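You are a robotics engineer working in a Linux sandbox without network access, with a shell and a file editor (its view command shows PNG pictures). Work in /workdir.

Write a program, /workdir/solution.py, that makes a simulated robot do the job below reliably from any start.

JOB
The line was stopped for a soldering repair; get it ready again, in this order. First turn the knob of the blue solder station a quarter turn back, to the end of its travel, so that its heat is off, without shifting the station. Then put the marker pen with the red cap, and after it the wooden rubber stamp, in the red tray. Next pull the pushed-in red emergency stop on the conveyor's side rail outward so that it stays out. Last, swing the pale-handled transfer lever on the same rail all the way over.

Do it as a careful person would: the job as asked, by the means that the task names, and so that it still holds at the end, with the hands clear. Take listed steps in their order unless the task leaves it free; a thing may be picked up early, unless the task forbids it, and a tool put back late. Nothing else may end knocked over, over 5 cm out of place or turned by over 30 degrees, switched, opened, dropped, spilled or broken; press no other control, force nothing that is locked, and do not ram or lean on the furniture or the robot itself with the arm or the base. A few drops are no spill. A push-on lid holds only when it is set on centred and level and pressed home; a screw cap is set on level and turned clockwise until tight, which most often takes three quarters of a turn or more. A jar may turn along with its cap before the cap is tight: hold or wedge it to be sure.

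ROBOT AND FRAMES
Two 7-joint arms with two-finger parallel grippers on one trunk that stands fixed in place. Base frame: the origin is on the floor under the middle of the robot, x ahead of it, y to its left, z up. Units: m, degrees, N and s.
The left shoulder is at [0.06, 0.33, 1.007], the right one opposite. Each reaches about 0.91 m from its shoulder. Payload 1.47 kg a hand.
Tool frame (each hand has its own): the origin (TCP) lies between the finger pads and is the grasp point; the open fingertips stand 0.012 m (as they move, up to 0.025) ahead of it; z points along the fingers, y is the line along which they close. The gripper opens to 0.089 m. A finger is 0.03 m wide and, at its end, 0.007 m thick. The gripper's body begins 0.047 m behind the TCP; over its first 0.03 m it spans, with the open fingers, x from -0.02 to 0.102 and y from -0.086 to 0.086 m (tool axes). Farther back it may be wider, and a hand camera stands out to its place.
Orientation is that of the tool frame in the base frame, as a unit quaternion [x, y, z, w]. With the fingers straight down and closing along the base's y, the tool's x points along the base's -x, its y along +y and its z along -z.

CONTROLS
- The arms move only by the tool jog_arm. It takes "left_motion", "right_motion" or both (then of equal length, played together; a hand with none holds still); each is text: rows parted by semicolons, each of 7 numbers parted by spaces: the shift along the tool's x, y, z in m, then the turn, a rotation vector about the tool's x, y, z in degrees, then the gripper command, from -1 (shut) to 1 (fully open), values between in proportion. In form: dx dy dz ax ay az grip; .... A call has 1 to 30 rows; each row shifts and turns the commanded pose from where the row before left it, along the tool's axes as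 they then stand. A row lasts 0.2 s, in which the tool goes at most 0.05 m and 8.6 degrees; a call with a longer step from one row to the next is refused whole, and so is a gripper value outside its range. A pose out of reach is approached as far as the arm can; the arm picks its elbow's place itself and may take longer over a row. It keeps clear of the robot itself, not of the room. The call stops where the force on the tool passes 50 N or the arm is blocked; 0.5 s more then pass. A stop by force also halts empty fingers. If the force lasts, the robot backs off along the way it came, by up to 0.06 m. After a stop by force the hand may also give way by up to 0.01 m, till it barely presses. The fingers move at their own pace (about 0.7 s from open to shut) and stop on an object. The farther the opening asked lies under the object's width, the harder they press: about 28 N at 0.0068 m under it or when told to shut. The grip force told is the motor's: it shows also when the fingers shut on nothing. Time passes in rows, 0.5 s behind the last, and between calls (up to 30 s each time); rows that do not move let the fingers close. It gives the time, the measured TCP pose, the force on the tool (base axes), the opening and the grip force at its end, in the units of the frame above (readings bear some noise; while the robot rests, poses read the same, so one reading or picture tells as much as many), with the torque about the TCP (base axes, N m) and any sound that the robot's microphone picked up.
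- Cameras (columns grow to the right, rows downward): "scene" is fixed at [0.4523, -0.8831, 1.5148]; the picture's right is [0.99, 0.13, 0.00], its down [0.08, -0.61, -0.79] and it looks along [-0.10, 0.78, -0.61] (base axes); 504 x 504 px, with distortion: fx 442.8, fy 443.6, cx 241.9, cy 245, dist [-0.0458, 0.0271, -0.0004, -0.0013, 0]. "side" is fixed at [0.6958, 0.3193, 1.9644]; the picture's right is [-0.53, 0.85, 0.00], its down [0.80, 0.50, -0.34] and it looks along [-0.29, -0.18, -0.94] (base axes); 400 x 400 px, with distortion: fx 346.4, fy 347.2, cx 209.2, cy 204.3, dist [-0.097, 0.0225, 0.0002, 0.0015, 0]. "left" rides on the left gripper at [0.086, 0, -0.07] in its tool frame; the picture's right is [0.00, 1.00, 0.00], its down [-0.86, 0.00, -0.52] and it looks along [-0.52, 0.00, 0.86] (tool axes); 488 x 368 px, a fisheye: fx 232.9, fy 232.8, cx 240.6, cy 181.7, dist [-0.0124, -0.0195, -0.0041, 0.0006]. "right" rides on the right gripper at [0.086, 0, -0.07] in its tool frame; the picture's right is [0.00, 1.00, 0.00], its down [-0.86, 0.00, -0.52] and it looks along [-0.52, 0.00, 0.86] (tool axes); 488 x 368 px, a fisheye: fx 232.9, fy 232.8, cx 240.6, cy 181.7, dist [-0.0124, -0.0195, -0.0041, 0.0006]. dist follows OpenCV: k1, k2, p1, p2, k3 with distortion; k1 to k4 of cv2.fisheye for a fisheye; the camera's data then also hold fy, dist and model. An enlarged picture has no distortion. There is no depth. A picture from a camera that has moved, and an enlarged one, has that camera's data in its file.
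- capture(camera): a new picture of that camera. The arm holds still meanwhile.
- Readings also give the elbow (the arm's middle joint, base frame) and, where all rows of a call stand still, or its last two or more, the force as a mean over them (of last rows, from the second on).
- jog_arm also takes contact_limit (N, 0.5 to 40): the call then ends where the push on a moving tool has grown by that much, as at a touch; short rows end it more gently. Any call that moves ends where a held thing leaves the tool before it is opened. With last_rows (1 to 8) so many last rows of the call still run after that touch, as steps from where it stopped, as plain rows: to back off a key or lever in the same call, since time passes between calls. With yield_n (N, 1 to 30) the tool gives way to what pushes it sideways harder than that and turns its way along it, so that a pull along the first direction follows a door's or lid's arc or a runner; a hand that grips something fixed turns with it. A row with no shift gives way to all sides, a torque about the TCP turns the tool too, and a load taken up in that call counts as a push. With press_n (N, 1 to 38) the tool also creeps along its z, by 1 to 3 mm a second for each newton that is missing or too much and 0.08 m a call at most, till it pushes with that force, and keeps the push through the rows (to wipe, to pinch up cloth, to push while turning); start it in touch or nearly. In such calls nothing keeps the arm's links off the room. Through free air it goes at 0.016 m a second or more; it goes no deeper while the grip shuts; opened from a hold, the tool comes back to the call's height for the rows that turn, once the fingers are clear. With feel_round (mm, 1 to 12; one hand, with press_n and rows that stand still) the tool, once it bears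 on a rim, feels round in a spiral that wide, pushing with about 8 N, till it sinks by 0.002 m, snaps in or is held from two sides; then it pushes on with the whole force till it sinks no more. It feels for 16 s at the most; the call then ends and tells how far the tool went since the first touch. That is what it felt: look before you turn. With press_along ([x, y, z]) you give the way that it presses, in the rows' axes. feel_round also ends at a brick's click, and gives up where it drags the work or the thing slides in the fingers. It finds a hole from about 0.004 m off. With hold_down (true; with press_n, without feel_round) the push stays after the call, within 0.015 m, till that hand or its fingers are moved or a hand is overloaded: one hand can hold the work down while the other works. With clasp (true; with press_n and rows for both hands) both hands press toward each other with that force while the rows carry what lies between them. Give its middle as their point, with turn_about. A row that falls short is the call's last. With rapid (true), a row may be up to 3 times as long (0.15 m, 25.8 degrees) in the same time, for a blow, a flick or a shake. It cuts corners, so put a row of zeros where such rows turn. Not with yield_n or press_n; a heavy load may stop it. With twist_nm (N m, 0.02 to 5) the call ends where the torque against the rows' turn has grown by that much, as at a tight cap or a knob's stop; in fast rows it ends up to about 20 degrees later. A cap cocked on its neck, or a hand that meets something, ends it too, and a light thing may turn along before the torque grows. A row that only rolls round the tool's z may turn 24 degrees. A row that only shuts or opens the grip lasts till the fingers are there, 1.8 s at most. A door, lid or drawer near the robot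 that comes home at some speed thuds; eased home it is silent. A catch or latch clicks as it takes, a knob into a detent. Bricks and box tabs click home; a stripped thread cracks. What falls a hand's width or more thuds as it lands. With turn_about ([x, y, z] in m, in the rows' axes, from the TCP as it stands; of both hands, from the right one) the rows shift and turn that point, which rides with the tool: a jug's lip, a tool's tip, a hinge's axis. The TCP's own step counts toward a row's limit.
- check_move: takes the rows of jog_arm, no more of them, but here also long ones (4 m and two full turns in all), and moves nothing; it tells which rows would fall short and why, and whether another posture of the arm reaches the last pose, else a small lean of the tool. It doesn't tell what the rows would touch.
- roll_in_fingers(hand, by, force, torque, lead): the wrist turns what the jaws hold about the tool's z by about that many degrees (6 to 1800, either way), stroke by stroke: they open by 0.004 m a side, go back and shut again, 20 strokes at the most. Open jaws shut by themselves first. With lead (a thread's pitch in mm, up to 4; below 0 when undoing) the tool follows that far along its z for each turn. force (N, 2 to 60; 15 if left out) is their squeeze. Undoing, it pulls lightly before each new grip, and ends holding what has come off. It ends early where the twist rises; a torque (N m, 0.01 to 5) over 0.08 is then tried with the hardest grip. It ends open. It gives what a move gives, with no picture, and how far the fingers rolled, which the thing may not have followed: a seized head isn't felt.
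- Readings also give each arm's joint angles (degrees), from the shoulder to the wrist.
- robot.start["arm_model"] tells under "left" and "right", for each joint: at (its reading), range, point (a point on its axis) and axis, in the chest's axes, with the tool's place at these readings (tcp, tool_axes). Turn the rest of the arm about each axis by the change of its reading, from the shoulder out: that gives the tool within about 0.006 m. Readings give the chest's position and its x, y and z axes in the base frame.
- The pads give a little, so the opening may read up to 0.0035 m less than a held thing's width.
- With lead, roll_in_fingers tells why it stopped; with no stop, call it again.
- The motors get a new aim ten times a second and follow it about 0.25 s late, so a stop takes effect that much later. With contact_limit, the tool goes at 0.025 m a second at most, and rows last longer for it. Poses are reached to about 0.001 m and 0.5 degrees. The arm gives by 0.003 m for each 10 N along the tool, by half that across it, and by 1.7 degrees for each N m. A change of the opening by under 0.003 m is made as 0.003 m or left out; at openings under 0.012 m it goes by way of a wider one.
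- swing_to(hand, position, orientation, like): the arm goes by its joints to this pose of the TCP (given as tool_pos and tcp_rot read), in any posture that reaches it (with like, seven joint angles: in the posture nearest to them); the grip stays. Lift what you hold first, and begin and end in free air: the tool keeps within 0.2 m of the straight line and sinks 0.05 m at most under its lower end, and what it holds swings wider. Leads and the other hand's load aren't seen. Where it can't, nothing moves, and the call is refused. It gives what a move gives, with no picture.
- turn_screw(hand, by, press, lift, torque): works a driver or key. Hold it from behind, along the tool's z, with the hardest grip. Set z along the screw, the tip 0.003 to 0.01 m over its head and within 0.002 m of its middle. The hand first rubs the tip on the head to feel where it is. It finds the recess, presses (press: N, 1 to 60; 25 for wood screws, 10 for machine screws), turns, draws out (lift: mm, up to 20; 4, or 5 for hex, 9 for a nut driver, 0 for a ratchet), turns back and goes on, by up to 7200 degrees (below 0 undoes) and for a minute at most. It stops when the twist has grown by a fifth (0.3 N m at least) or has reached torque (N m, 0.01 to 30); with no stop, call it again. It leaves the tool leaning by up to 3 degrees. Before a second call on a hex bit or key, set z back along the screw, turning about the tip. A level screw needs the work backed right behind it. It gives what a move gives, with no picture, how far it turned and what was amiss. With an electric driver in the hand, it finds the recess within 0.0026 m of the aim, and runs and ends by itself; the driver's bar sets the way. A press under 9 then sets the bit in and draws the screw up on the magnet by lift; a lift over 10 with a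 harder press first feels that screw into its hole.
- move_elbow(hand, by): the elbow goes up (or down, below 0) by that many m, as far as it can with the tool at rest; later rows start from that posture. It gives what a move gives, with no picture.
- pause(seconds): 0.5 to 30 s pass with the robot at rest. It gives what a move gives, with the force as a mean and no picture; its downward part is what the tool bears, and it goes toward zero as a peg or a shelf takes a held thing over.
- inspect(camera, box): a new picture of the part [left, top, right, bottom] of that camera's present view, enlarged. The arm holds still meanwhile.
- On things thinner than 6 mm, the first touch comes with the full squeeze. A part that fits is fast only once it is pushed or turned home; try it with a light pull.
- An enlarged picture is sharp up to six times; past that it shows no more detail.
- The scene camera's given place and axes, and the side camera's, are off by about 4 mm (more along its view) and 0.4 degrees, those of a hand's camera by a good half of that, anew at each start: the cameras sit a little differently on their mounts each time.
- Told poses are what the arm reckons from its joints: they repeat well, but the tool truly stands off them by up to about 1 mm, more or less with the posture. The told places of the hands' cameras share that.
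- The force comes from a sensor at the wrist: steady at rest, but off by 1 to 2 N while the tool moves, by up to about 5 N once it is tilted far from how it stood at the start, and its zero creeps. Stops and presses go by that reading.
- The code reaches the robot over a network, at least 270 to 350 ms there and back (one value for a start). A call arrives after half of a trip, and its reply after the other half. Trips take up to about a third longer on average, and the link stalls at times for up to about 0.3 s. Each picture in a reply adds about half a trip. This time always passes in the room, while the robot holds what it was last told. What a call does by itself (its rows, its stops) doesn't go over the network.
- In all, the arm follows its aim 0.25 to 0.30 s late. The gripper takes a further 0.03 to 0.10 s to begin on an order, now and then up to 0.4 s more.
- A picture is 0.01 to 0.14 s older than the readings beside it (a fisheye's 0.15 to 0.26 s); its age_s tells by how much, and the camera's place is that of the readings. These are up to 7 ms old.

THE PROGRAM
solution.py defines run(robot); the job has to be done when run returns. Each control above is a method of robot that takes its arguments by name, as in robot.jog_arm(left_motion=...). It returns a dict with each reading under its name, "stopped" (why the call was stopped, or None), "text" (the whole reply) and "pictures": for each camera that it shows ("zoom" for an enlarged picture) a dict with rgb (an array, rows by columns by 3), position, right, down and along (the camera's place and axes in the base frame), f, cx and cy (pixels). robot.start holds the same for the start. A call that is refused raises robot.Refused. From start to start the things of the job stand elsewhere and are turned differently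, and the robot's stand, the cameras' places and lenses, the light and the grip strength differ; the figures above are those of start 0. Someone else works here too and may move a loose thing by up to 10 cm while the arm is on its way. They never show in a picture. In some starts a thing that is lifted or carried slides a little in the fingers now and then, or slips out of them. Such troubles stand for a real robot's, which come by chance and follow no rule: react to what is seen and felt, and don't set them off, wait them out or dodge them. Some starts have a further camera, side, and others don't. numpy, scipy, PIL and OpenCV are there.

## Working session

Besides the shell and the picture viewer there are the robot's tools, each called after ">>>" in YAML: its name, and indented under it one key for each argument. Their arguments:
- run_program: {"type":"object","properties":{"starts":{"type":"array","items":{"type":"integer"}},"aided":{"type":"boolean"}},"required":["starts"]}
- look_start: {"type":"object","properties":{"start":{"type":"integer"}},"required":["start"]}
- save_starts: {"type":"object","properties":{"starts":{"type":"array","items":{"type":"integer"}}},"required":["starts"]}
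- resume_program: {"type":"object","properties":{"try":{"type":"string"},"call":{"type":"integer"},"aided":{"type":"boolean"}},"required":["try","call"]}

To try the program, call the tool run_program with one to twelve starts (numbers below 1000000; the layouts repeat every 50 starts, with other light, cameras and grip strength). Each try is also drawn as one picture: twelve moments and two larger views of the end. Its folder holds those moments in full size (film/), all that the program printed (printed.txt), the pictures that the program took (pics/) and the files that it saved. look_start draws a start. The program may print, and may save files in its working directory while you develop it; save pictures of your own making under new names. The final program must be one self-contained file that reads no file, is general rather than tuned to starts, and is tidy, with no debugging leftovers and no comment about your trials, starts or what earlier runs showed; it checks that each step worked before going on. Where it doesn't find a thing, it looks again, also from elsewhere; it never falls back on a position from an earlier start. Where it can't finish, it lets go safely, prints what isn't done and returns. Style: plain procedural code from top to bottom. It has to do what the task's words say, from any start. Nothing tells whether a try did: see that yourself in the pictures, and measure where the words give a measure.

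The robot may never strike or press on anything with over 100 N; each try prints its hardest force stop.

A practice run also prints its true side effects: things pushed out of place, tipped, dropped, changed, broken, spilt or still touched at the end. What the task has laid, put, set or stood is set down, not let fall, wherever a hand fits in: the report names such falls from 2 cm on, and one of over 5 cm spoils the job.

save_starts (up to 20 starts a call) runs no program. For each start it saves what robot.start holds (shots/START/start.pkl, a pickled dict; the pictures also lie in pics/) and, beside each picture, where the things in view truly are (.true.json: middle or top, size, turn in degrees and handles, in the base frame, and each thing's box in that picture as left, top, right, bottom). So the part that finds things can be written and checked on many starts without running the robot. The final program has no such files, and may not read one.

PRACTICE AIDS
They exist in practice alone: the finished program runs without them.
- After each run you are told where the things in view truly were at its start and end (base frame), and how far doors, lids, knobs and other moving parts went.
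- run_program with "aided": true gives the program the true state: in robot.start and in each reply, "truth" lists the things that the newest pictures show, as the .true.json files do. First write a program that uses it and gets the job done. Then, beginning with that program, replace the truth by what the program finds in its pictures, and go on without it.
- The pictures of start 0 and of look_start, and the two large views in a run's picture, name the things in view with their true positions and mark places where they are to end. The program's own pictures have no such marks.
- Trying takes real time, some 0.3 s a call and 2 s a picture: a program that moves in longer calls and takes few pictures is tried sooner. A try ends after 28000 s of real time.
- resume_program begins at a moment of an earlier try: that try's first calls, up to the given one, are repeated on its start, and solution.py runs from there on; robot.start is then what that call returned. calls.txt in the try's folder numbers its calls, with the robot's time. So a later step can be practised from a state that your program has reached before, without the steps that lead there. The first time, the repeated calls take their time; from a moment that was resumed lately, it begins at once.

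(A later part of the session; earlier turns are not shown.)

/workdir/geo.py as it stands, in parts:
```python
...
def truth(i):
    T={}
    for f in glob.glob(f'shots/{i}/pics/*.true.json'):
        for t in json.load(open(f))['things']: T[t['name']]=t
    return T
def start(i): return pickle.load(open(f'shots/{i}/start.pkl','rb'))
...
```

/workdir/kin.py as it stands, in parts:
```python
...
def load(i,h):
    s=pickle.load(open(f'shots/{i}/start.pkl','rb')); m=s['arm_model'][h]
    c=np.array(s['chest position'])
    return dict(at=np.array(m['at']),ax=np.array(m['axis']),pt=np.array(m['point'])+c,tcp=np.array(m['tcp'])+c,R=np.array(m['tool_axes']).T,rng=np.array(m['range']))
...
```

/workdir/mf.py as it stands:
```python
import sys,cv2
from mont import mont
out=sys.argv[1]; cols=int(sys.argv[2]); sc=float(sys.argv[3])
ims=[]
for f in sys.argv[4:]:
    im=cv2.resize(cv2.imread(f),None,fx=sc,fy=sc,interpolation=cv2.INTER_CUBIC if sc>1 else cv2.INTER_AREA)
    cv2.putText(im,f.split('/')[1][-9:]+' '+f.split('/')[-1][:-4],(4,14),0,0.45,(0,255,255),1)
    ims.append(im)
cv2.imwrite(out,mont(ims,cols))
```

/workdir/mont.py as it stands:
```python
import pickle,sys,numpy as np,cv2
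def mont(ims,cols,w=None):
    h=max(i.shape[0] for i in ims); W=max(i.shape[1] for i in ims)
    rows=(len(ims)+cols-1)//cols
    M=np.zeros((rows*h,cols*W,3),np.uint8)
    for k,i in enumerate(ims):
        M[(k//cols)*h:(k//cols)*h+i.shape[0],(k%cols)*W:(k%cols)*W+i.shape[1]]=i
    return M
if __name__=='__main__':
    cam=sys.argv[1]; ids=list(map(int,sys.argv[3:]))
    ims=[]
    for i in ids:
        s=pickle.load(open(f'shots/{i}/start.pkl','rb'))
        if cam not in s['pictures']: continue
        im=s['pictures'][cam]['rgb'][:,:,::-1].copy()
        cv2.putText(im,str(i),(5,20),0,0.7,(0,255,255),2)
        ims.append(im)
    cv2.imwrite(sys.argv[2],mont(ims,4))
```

View /workdir/v/a.png

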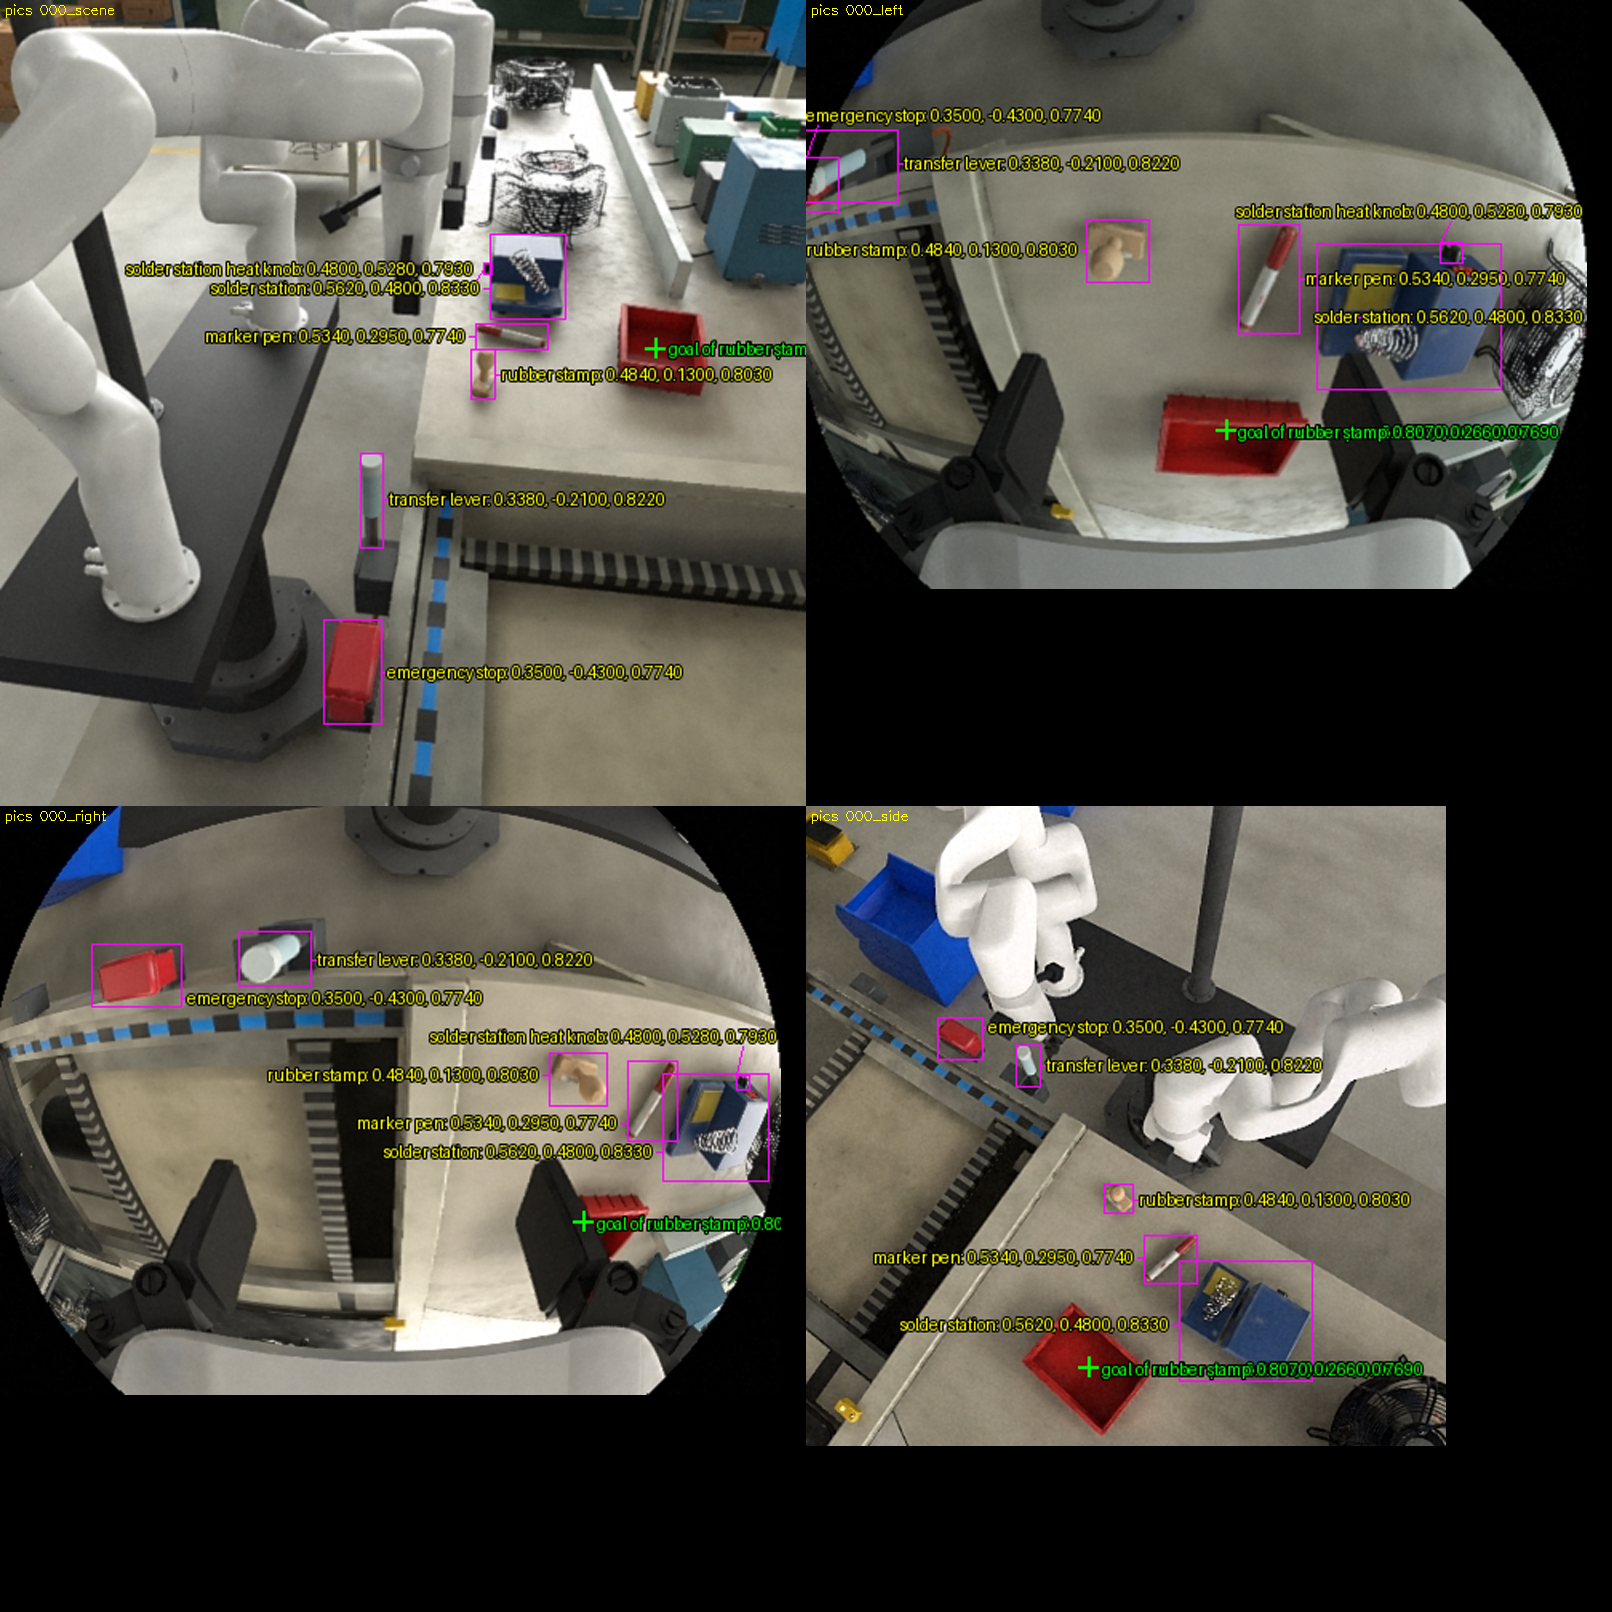

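```bash
cd /workdir && python mf.py v/a.png 4 0.8 runs/004_start6/pics/0{03_left,05_zoom,07_zoom,11_left,42_zoom,46_right,49_right,67_right,69_right,89_right,93_right,95_right}.png; cat runs/004_start6/printed.txt | cut -c1-220 | head -90
```

```text
swing t 5.4 p [ 0.0003 -0.0001 -0.0002] [ 0.2 -0.1  0. ] F [0.0, 0.5, 0.1] M [-0.07, 0.01, -0.01] w 0.0887 0.1 None  t knob=90.0 tation=[0.462, 0.43, 0.833] []
[62.0, 88.9, -134.3, 150.4, 65.3, 109.8, 89.4]
go t 7.8 p [-0.0004 -0.0011  0.0002] [-0.3  0.1 -0.1] F [0.1, 0.1, -0.2] M [0.01, 0.03, 0.03] w 0.0887 0.0 None  t knob=90.0 tation=[0.462, 0.43, 0.833] []
[45.1, 72.7, -105.2, 144.8, 78.9, 108.6, 83.4]
go t 10.4 p [ 0.0002  0.0007 -0.0002] [ 0.2 -0.2  0.1] F [-0.2, 0.5, 0.0] M [-0.08, -0.02, -0.06] w 0.0887 0.1 None  t knob=90.0 tation=[0.462, 0.43, 0.833] []
[103.2, 101.7, -97.5, 167.7, 89.8, 76.7, 112.9]
go t 12.6 p [-0.0002  0.0001  0.0003] [-0.   0.2  0.1] F [-0.2, 0.5, 0.0] M [-0.07, -0.03, -0.05] w 0.0376 0.1 None  t knob=90.0 tation=[0.462, 0.43, 0.833] []
go t 14.6 p [-0.0001 -0.     -0.0004] [-0.   0.2  0.1] F [0.0, 0.5, -0.2] M [-0.07, -0.01, -0.04] w 0.0376 0.1 None  t knob=90.0 tation=[0.462, 0.43, 0.833] []
near t 16.6 p [0.3638 0.4731 0.8061]  F [0.0, 0.6, -0.1] M [-0.09, -0.01, -0.05] w 0.0268 0.1 None  t knob=90.0 tation=[0.462, 0.43, 0.833] []
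close t 18.3 p [0.3639 0.4729 0.806 ]  F [-0.3, -2.2, 0.0] M [-0.1, 0.05, -0.22] w 0.0253 14.5 None  t knob=90.2 tation=[0.462, 0.43, 0.833] []
turn 15 t 20.3 p [-0.0003 -0.0004 -0.0004] [-0.1 -0.1 -0.3] F [0.2, -2.4, 0.0] M [-0.08, 0.07, -0.19] w 0.0253 14.8 None  t knob=85.3 tation=[0.462, 0.43, 0.833] []
turn 10 t 21.8 p [-0.0003 -0.0002 -0.0004] [0.3 0.  0.1] F [-2.2, -2.7, 0.0] M [-0.09, 0.07, -0.21] w 0.0253 14.3 None  t knob=80.7 tation=[0.462, 0.43, 0.833] []
turn 0 t 23.7 p [-0.0004  0.0007 -0.0004] [ 0.  -0.1 -0.1] F [-1.3, -2.0, 0.0] M [-0.07, 0.13, -0.18] w 0.0253 14.6 None  t knob=70.5 tation=[0.462, 0.431, 0.833] []
turn -20 t 25.9 p [-0.0005  0.     -0.0001] [-0.3  0.   0.5] F [-3.0, 0.7, -0.6] M [0.05, 0.05, -0.1] w 0.0253 14.1 None  t knob=50.5 tation=[0.462, 0.431, 0.833] []
[51.4, 70.2, -97.6, 148.7, 86.0, 98.5, 85.9]
open t 27.4 p [0.3642 0.4833 0.8074]  F [0.0, 0.0, -0.2] M [0.01, 0.01, 0.03] w 0.0344 0.1 None  t knob=50.7 tation=[0.462, 0.431, 0.833] []
back t 29.9 p [ 0.0006  0.0003 -0.    ] [-0.  -0.2 -0.1] F [-0.4, 0.7, 0.0] M [-0.11, -0.04, -0.07] w 0.0344 0.1 None  t knob=50.7 tation=[0.462, 0.431, 0.833] []
near t 31.4 p [0.365  0.4733 0.8065]  F [0.0, 0.5, -0.1] M [-0.09, -0.01, -0.04] w 0.0264 0.1 None  t knob=50.7 tation=[0.462, 0.431, 0.833] []
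close t 33.6 p [0.365  0.4732 0.8064]  F [0.1, 0.6, -0.2] M [-0.1, -0.01, -0.04] w 0.0253 14.7 None  t knob=50.8 tation=[0.462, 0.431, 0.833] []
turn -20 t 36.9 p [-0.0004 -0.0005  0.0007] [ 0.  -0.2  0.1] F [0.5, 0.2, -0.3] M [0.0, 0.05, 0.04] w 0.0253 14.8 None  t knob=11.5 tation=[0.461, 0.43, 0.833] []
[51.5, 71.4, -97.9, 148.8, 86.4, 99.5, 85.5]
open t 38.4 p [0.3636 0.4824 0.8071]  F [0.2, 0.1, -0.3] M [-0.01, 0.04, 0.01] w 0.0344 0.1 None  t knob=11.5 tation=[0.461, 0.43, 0.833] []
back t 40.9 p [ 0.0007 -0.0001 -0.0005] [0.1 0.2 0. ] F [0.1, 0.2, 0.1] M [-0.07, -0.01, -0.03] w 0.0344 0.1 None  t knob=11.5 tation=[0.461, 0.43, 0.833] []
near t 42.4 p [0.3648 0.4731 0.8057]  F [-0.1, 0.5, -0.1] M [-0.08, -0.02, -0.05] w 0.0264 0.1 None  t knob=11.5 tation=[0.461, 0.43, 0.833] []
close t 44.6 p [0.3648 0.4726 0.8054]  F [-0.2, -2.3, -0.1] M [-0.14, 0.0, -0.02] w 0.0253 15.4 None  t knob=11.8 tation=[0.461, 0.43, 0.833] []
turn 16 t 46.1 p [ 0.0006 -0.0006 -0.0011] [ 0.3 -0.2 -0.2] F [2.3, -0.6, -2.8] M [-0.12, 0.02, -0.13] w 0.0253 15.3 None  t knob=7.9 tation=[0.461, 0.43, 0.833] []
turn 12 t 47.6 p [-0.0006  0.0012  0.0003] [ 0.   0.2 -0. ] F [0.6, -1.7, -4.6] M [-0.14, 0.1, -0.19] w 0.0253 14.9 None  t knob=3.2 tation=[0.46, 0.431, 0.833] []
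turn 8 t 49.1 p [-0.0009  0.0008  0.    ] [ 0.1 -0.1  0.2] F [-1.1, 0.5, -3.9] M [0.13, 0.1, -0.1] w 0.0253 14.4 None  t knob=-0.0 tation=[0.46, 0.431, 0.833] []
turn 4 t 50.5 p [-0.0008  0.0003  0.    ] [ 0.2  0.4 -0. ] F [-3.1, 0.8, -3.6] M [0.2, 0.11, 0.04] w 0.0253 14.7 None  t knob=-0.0 tation=[0.46, 0.431, 0.833] []
turn 0 t 52.0 p [-0.0003  0.0002  0.0006] [-0.1 -0.1  0.2] F [-4.5, 0.0, -2.1] M [0.14, 0.14, -0.06] w 0.0256 15.0 None  t knob=-0.0 tation=[0.46, 0.431, 0.833] []
[73.3, 83.8, -98.8, 158.7, 94.6, 86.4, 93.7]
open t 54.4 p [0.3637 0.4782 0.8079]  F [0.2, 0.3, 0.2] M [-0.04, 0.05, -0.01] w 0.034 0.0 None  t knob=0.0 tation=[0.46, 0.431, 0.833] []
go t 55.7 p [ 0.0016 -0.0009  0.0004] [ 0.  -0.3 -0.3] F [0.3, 0.3, -0.2] M [-0.07, 0.04, -0.01] w 0.05 0.1 None  t knob=0.0 tation=[0.46, 0.431, 0.833] []
time_s: 55.7
left_tool_pos: [0.3527, 0.4771, 0.856]
left_tcp_rot: [0.003, 0.991, 0.0, 0.133]
left_ft_force: [0.3, 0.3, -0.2]
left_moment: [-0.07, 0.04, -0.01]
left_gripper_width: 0.05
left_finger_force: 0.1
left_joint angles: [74.0, 83.7, -110.2, 158.8, 84.1, 90.3, 93.8]
left_elbow: [0.1871, 0.065, 1.057]
right_tool_pos: [0.3571, -0.1598, 1.1282]
right_tcp_rot: [-0.001, 1.0, 0.0, 0.001]
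right_ft_force: [-0.2, 0.0, -0.1]
right_moment: [0.0, -0.03, 0.0]
right_gripper_width: 0.0887
right_finger_force: 0.1
right_joint angles: [65.4, -28.5, -25.3, 114.1, -11.8, 91.9, -137.7]
right_elbow: [0.0388, -0.4289, 1.2871]
left joints allow a turn about the tool's z of: [270.0, -80.0]
chest position: [0.0, -0.0, 1.0069]
chest axes: [[1.0, 0.0, 0.0], [0.0, 1.0, -0.0001], [0.0, 0.0001, 1.0]]
go t 58.1 p [-0.0009  0.0002  0.0002] [-0.4 -0.2  0.3] F [0.4, 0.4, 0.2] M [-0.05, 0.07, -0.02] w 0.0887 0.1 None  t knob=0.0 tation=[0.46, 0.431, 0.833] []
swing t 63.0 p [0.0003 0.0002 0.    ] [ 0.2 -0.   0.2] F [0.0, 0.0, -0.1] M [0.01, 0.0, 0.0] w 0.0887 0.0 None  y stop=0.012  lever=0.0 []
[-22.9, -49.6, -11.5, 151.0, -8.7, 78.3, 61.2]
go t 65.4 p [-0.001   0.      0.0003] [ 0.   0.2 -0.2] F [0.3, -0.1, -0.5] M [0.0, 0.04, 0.01] w 0.0749 0.1 None  y stop=0.012  lever=0.0 []
go t 68.4 p [ 0.0002 -0.0009 -0.0011] [-0.1  0.1 -0.2] F [0.0, -0.1, -0.2] M [0.0, 0.01, 0.0] w 0.0749 0.0 None  y stop=0.012  lever=0.0 []
[-24.4, -23.2, -18.7, 173.9, -15.3, 29.1, 62.0]
close t 71.0 p [ 0.2503 -0.481   0.7862]  F [0.3, -0.8, -0.1] M [0.0, -0.46, 0.21] w 0.054 24.8 None  y stop=0.012  lever=0.0 []
pull t 72.5 p [ 0.25   -0.4809  0.7874]  F [0.6, -1.3, -3.7] M [-0.03, -0.55, 0.28] w 0.054 24.4 None  y stop=0.0108  lever=0.0 []
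pull t 74.0 p [ 0.2502 -0.4807  0.7921]  F [-0.5, -0.4, -2.5] M [-0.11, -0.29, 0.31] w 0.054 24.4 None  y stop=0.0063  lever=0.0 []
pull t 75.4 p [ 0.2501 -0.481   0.7957]  F [-1.6, 0.1, 0.4] M [0.24, -0.29, 0.26] w 0.054 24.8 None  y stop=0.0027  lever=0.0 []
pull t 76.9 p [ 0.2504 -0.481   0.7984]  F [-0.6, 0.7, 0.2] M [-0.13, -0.09, -0.12] w 0.054 25.1 None  y stop=0.0  lever=0.0 ['heard: click']
pull t 78.4 p [ 0.2504 -0.481   0.7984]  F [4.0, -2.6, -9.1] M [-0.18, 0.34, -0.01] w 0.054 25.0 None  y stop=-0.0  lever=0.0 []
pull t 79.9 p [ 0.2504 -0.481   0.7985]  F [6.7, -5.2, -18.4] M [-0.03, 0.01, 0.21] w 0.054 24.0 None  y stop=-0.0  lever=0.0 []
pull t 81.4 p [ 0.2504 -0.481   0.7986]  F [9.6, -7.3, -26.7] M [-0.03, -0.11, 0.12] w 0.054 24.5 None  y stop=-0.0  lever=0.0 []
zero t 82.9 p [ 0.2504 -0.481   0.7987]  F [9.6, -7.2, -26.6] M [-0.03, -0.1, 0.13] w 0.054 24.0 None  y stop=-0.0  lever=0.0 []
open t 85.4 p [ 0.2502 -0.48    0.7987]  F [0.0, 0.0, -0.4] M [0.0, 0.0, 0.0] w 0.0756 0.1 None  y stop=-0.0  lever=0.0 []
go t 87.3 p [-0.0004 -0.0006  0.009 ] [-0.2 -0.3  0. ] F [-0.1, -0.1, -0.2] M [0.02, 0.0, 0.0] w 0.0887 0.1 None  y stop=-0.0  lever=0.0 []
go t 89.7 p [ 0.0008 -0.0003  0.0005] [-0.2  0.  -0.2] F [0.1, 0.7, 0.1] M [-0.11, 0.01, 0.01] w 0.06 0.1 None  y stop=-0.0  lever=0.0 []
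go t 91.7 p [-0.0007  0.0007  0.0004] [ 0.4  0.3 -0.1] F [0.0, 0.6, 0.2] M [-0.09, 0.0, 0.01] w 0.06 0.1 None  y stop=-0.0  lever=0.0 []
go t 94.4 p [ 0.0004 -0.     -0.0007] [0.  0.2 0.4] F [0.0, 0.5, -0.1] M [-0.07, 0.0, 0.0] w 0.06 0.0 None  y stop=-0.0  lever=0.0 []
[-5.9, -63.9, 12.3, 178.2, 28.2, 68.2, 77.8]
close t 96.5 p [ 0.2379 -0.262   0.8668]  F [-2.4, 0.4, 1.4] M [-0.15, 0.18, 0.0] w 0.0293 24.8 None  y stop=-0.0  lever=0.0 []
lever 3 t 98.0 p [ 0.0002  0.0001 -0.001 ] [-0.1  0.1 -0.2] F [-2.7, -2.3, -0.1] M [-0.11, -0.34, 0.08] w 0.0293 25.1 None  y stop=-0.0  lever=3.0 []
lever 6 t 99.5 p [ 0.0002 -0.0007 -0.0006] [-0.4 -0.1 -0.4] F [-1.8, -1.6, -5.4] M [-0.1, 0.23, -0.13] w 0.0293 25.1 None  y stop=-0.0  lever=5.8 []
lever 12 t 100.9 p [-0.0001  0.0005 -0.0007] [-0.  -0.2 -0.2] F [2.0, -2.7, -2.8] M [-0.11, -0.09, -0.25] w 0.0293 25.0 None  y stop=-0.0  lever=12.1 []
lever 18 t 102.4 p [ 0.     -0.0007 -0.0004] [ 0.   0.1 -0. ] F [0.9, -3.8, -3.2] M [-0.03, -0.15, -0.32] w 0.0293 24.4 None  y stop=-0.0  lever=17.8 []
lever 25 t 103.9 p [ 0.     -0.0004 -0.0003] [-0.1  0.   0.1] F [0.7, -5.1, -3.0] M [0.05, -0.17, -0.31] w 0.0293 24.5 None  y stop=-0.0  lever=24.8 []
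lever 32 t 105.4 p [ 0.0001 -0.0008 -0.0001] [-0.   0.1 -0. ] F [3.4, -8.3, -3.5] M [-0.01, -0.09, -0.19] w 0.0293 24.5 None  y stop=-0.0  lever=31.8 []
lever 39 t 106.9 p [ 0.     -0.0001 -0.0007] [-0.1 -0.1  0.1] F [4.0, -9.6, -3.6] M [0.04, -0.2, -0.11] w 0.0293 24.7 None  y stop=-0.0  lever=38.9 []
lever 45 t 108.3 p [ 0.0001 -0.0031  0.0023] [ 0.8 -0.2 -0. ] F [5.0, -10.6, -4.8] M [0.09, 0.04, -0.25] w 0.0293 25.5 None  y stop=-0.0  lever=43.6 []
lever 48 t 109.4 p [ 0.0001 -0.0092  0.0086] [ 3.8 -0.2 -0. ] F [5.2, -10.8, -5.0] M [0.05, 0.09, -0.23] w 0.0293 24.9 None  y stop=-0.0  lever=43.6 []
lever 51 t 110.5 p [ 0.0001 -0.0149  0.0152] [ 6.8 -0.2 -0. ] F [5.2, -10.7, -5.2] M [0.05, 0.03, -0.22] w 0.0293 24.8 None  y stop=-0.0  lever=43.6 []
lever 53 t 111.6 p [ 0.0001 -0.0186  0.0197] [ 8.8 -0.2 -0. ] F [5.0, -10.7, -5.2] M [0.09, 0.06, -0.2] w 0.0293 24.6 None  y stop=-0.0  lever=43.6 []
lever 55 t 112.7 p [ 0.0001 -0.022   0.0244] [10.8 -0.2 -0. ] F [5.0, -10.5, -5.5] M [0.1, 0.01, -0.23] w 0.0293 25.2 None  y stop=-0.0  lever=43.6 []
[-21.2, -35.3, 81.6, 149.9, 19.0, 63.0, 128.2]
open t 116.2 p [ 0.238  -0.1442  0.8208]  F [-0.1, -1.3, -0.4] M [0.14, -0.02, 0.01] w 0.0597 0.1 None  y stop=-0.0  lever=50.0 ['heard: click']
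go t 117.3 p [ 0.0001 -0.0738 -0.0774] [6.3 0.1 0.5] F [-0.5, -1.1, -0.4] M [0.11, -0.06, 0.04] w 0.0597 0.1 None  y stop=-0.0  lever=50.0 []
```

View /workdir/v/a.png

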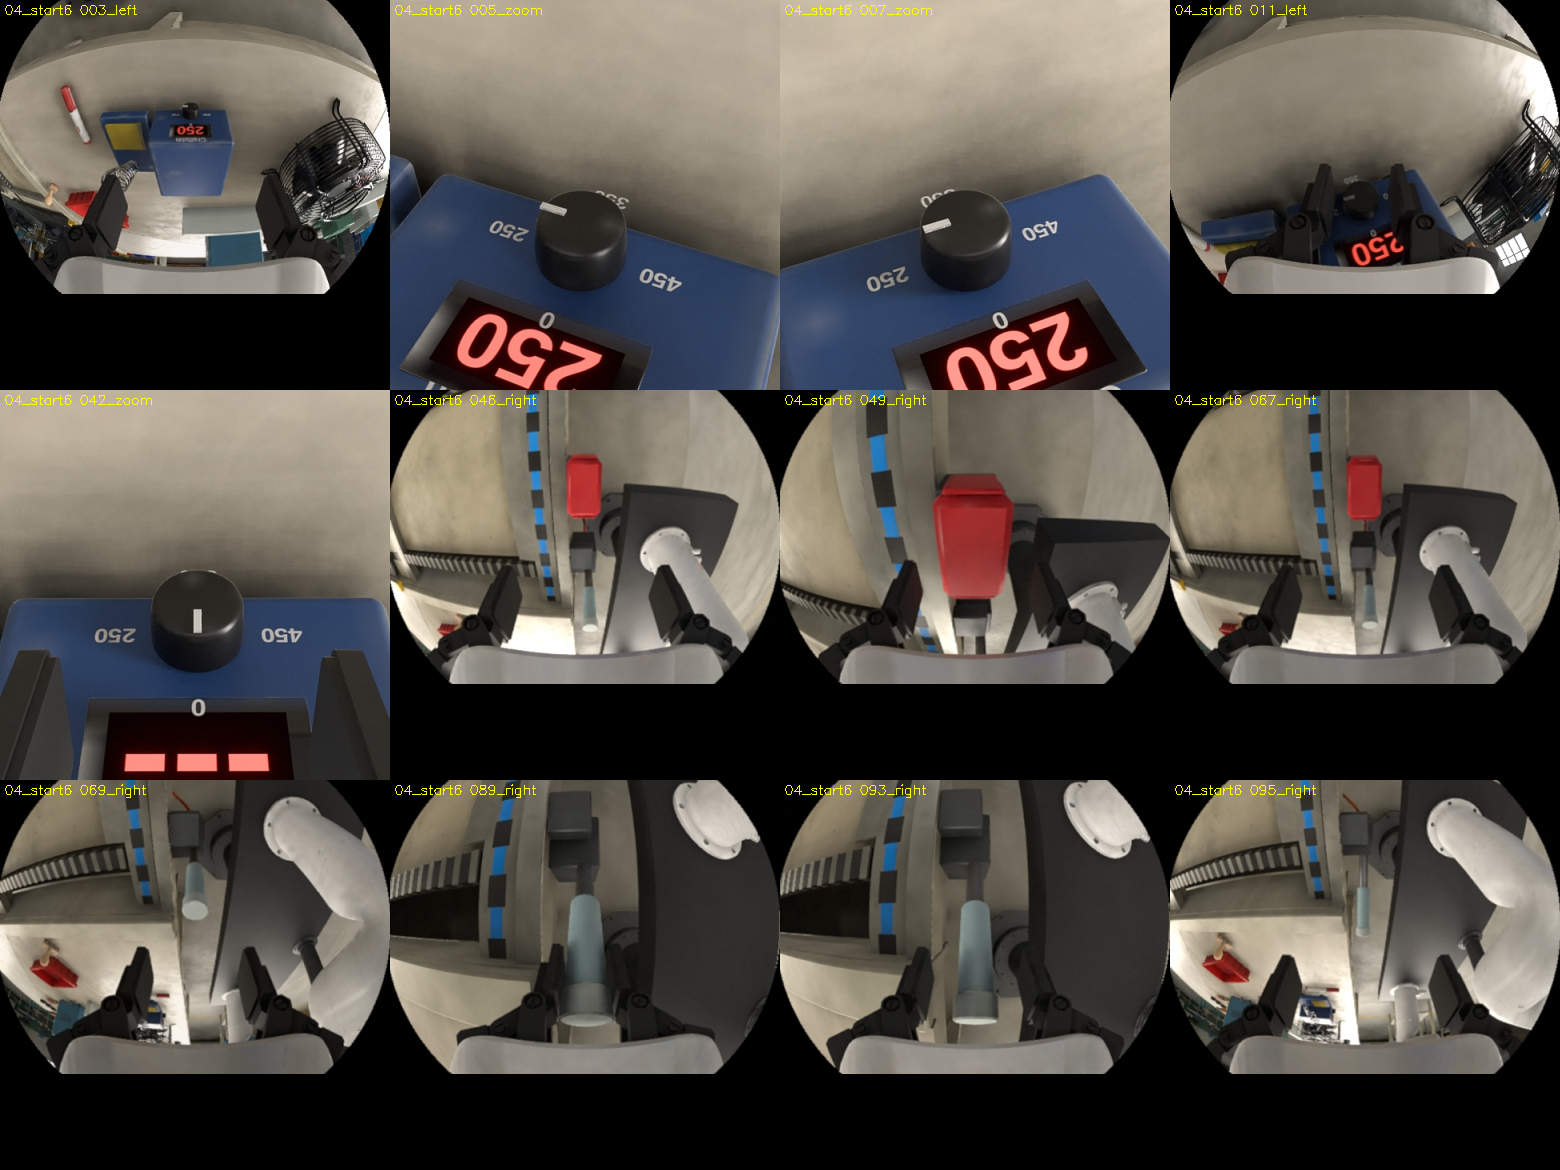

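```bash
cd /workdir && python kin.py | tail -12 && python - <<'E'
import geo,numpy as np,kin
print(kin.load(0,'left')['rng'].T, kin.load(0,'right')['rng'].T)
for i in range(20):
    T=geo.truth(i); k=np.array(T['solder station heat knob']['pivot']); t=T['red reject tray']; tp=np.array(t.get('top',t.get('centre')))
    d=tp[:2]-[0.06,0.33]; az=np.degrees(np.arctan2(d[1],d[0]))
    m=T['marker pen']; s=T['rubber stamp']
    print(i,'knob',k[:2],'tray',tp[:2],'rel',(tp-k)[:2].round(3),'r %.3f'%np.hypot(*d),'long axis vs radial %4.0f'%((t['yaw']-az+90)%180-90),'marker',m['centre'][:2],m['yaw'],'r %.2f'%np.hypot(m['centre'][0]-.06,m['centre'][1]-.33),'stamp',s['centre'][:2],s['yaw'],'r %.2f'%np.hypot(s['centre'][0]-.06,s['centre'][1]-.33), T['emergency stop']['centre'][:2])
print(geo.start(0).keys())
E
```

```text
 [ 0.113 -0.33   1.3  ]
 [ 0.035 -0.33   1.643]
 [ 0.035 -0.33   1.643]
 [-0.041 -0.33   1.74 ]]
-3 0.632; 0 0.636; 10 0.645; 20 0.649; 30 0.648; 60 0.615; 90 0.542; 120 0.431; 140 0.342; 150 0.293; 160 0.242; 170 0.191; 181 0.134; 
[84.3, -36.0, -48.3, 120.1, -26.2, 86.1, -136.0] [55.3, -19.5, -17.0, 114.8, -5.6, 83.8, -140.2]
[55.4, -44.6, -29.5, 121.1, -20.4, 98.8, -149.8] [25.0, 5.7, 13.4, 93.8, -1.3, 80.6, -141.5]
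[51.9, -19.0, -14.2, 116.0, -4.6, 82.6, -141.0] [65.4, -28.6, -25.3, 114.2, -11.8, 91.9, -137.7]
[39.8, -14.4, -13.8, 116.3, -3.4, 77.8, -153.0] [80.8, -30.4, -45.8, 115.6, -21.3, 86.8, -139.5]
[59.5, -15.0, -30.6, 117.1, -7.8, 76.0, -148.3] [77.5, -37.2, -45.7, 125.8, -25.9, 82.9, -138.3]
[50.8, -16.9, -12.8, 105.7, -3.7, 90.8, -141.4] [80.5, -31.5, -46.6, 119.6, -22.5, 83.7, -138.9]
[64.6, -42.8, -35.1, 122.4, -23.1, 94.4, -144.6] [6.4, 6.0, 23.7, 93.4, -2.4, 81.1, -149.6]
[[-175. -116. -175.   -3. -175.  -95. -175.]
 [ 175.  118.  175.  181.  175.  178.  175.]] [[-175. -116. -175.   -3. -175.  -95. -175.]
 [ 175.  118.  175.  181.  175.  178.  175.]]
0 knob [0.489 0.528] tray [0.807 0.266] rel [ 0.318 -0.262] r 0.750 long axis vs radial   87 marker [0.534, 0.295] 163.0 r 0.48 stamp [0.484, 0.13] 78.0 r 0.47 [0.35, -0.43]
1 knob [0.489 0.528] tray [0.759 0.115] rel [ 0.27  -0.413] r 0.731 long axis vs radial   30 marker [0.452, 0.246] 2.0 r 0.40 stamp [0.492, 0.054] -169.0 r 0.51 [0.35, -0.43]
2 knob [0.439 0.528] tray [0.853 0.193] rel [ 0.414 -0.335] r 0.805 long axis vs radial   49 marker [0.368, 0.127] 124.0 r 0.37 stamp [0.496, 0.169] 6.0 r 0.46 [0.3, -0.43]
3 knob [0.439 0.578] tray [0.716 0.492] rel [ 0.277 -0.086] r 0.676 long axis vs radial  -33 marker [0.455, 0.273] -157.0 r 0.40 stamp [0.511, 0.114] 138.0 r 0.50 [0.3, -0.38]
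4 knob [0.389 0.578] tray [0.679 0.22 ] rel [ 0.29  -0.358] r 0.629 long axis vs radial  -19 marker [0.364, 0.096] 153.0 r 0.38 stamp [0.574, 0.063] -104.0 r 0.58 [0.25, -0.38]
5 knob [0.389 0.528] tray [0.668 0.093] rel [ 0.279 -0.435] r 0.653 long axis vs radial   -4 marker [0.46, 0.165] -6.0 r 0.43 stamp [0.5, 0.053] 60.0 r 0.52 [0.25, -0.43]
6 knob [0.389 0.478] tray [0.805 0.14 ] rel [ 0.416 -0.338] r 0.769 long axis vs radial   32 marker [0.398, 0.263] 179.0 r 0.34 stamp [0.697, -0.021] -54.0 r 0.73 [0.25, -0.48]
7 knob [0.389 0.478] tray [0.617 0.113] rel [ 0.228 -0.365] r 0.598 long axis vs radial  -41 marker [0.416, 0.154] 4.0 r 0.40 stamp [0.43, -0.001] -8.0 r 0.50 [0.25, -0.48]
8 knob [0.389 0.478] tray [0.682 0.366] rel [ 0.293 -0.112] r 0.623 long axis vs radial   52 marker [0.373, 0.035] 119.0 r 0.43 stamp [0.591, 0.057] -152.0 r 0.60 [0.25, -0.48]
9 knob [0.439 0.528] tray [0.668 0.177] rel [ 0.229 -0.351] r 0.627 long axis vs radial  -69 marker [0.449, 0.215] -31.0 r 0.41 stamp [0.496, 0.105] 77.0 r 0.49 [0.3, -0.43]
10 knob [0.439 0.528] tray [0.623 0.243] rel [ 0.184 -0.285] r 0.570 long axis vs radial  -88 marker [0.416, 0.105] -113.0 r 0.42 stamp [0.767, 0.051] -145.0 r 0.76 [0.3, -0.43]
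11 knob [0.439 0.528] tray [0.722 0.326] rel [ 0.283 -0.202] r 0.662 long axis vs radial   34 marker [0.487, 0.239] -141.0 r 0.44 stamp [0.62, 0.167] -6.0 r 0.58 [0.3, -0.43]
12 knob [0.389 0.478] tray [0.826 0.248] rel [ 0.437 -0.23 ] r 0.770 long axis vs radial  -41 marker [0.372, -0.028] 155.0 r 0.47 stamp [0.526, -0.015] 38.0 r 0.58 [0.25, -0.48]
13 knob [0.389 0.528] tray [0.729 0.378] rel [ 0.34 -0.15] r 0.671 long axis vs radial  -18 marker [0.427, 0.27] -7.0 r 0.37 stamp [0.502, 0.177] 93.0 r 0.47 [0.25, -0.43]
14 knob [0.439 0.578] tray [0.75  0.325] rel [ 0.311 -0.253] r 0.690 long axis vs radial  -81 marker [0.452, 0.208] -112.0 r 0.41 stamp [0.607, 0.112] -136.0 r 0.59 [0.3, -0.38]
15 knob [0.439 0.478] tray [0.723 0.149] rel [ 0.284 -0.329] r 0.687 long axis vs radial  -52 marker [0.368, 0.179] -84.0 r 0.34 stamp [0.422, 0.037] -69.0 r 0.47 [0.3, -0.48]
16 knob [0.439 0.528] tray [0.829 0.207] rel [ 0.39  -0.321] r 0.779 long axis vs radial   -2 marker [0.39, 0.304] 91.0 r 0.33 stamp [0.677, 0.039] 157.0 r 0.68 [0.3, -0.43]
17 knob [0.439 0.528] tray [0.824 0.249] rel [ 0.385 -0.279] r 0.768 long axis vs radial   83 marker [0.56, 0.138] -67.0 r 0.54 stamp [0.433, 0.169] 104.0 r 0.41 [0.3, -0.43]
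18 knob [0.439 0.528] tray [0.735 0.34 ] rel [ 0.296 -0.188] r 0.675 long axis vs radial  -85 marker [0.356, 0.315] 106.0 r 0.30 stamp [0.466, 0.238] 134.0 r 0.42 [0.3, -0.43]
19 knob [0.439 0.478] tray [0.795 0.211] rel [ 0.356 -0.267] r 0.745 long axis vs radial   40 marker [0.528, 0.125] 124.0 r 0.51 stamp [0.465, -0.006] 146.0 r 0.53 [0.3, -0.48]
dict_keys(['stopped', 'text', 'time_s', 'left_tool_pos', 'left_tcp_rot', 'left_ft_force', 'left_moment', 'left_gripper_width', 'left_finger_force', 'left_joint angles', 'left_elbow', 'right_tool_pos', 'right_tcp_rot', 'right_ft_force', 'right_moment', 'right_gripper_width', 'right_finger_force', 'right_joint angles', 'right_elbow', 'chest position', 'chest axes', 'pictures', 'arm_model'])
```

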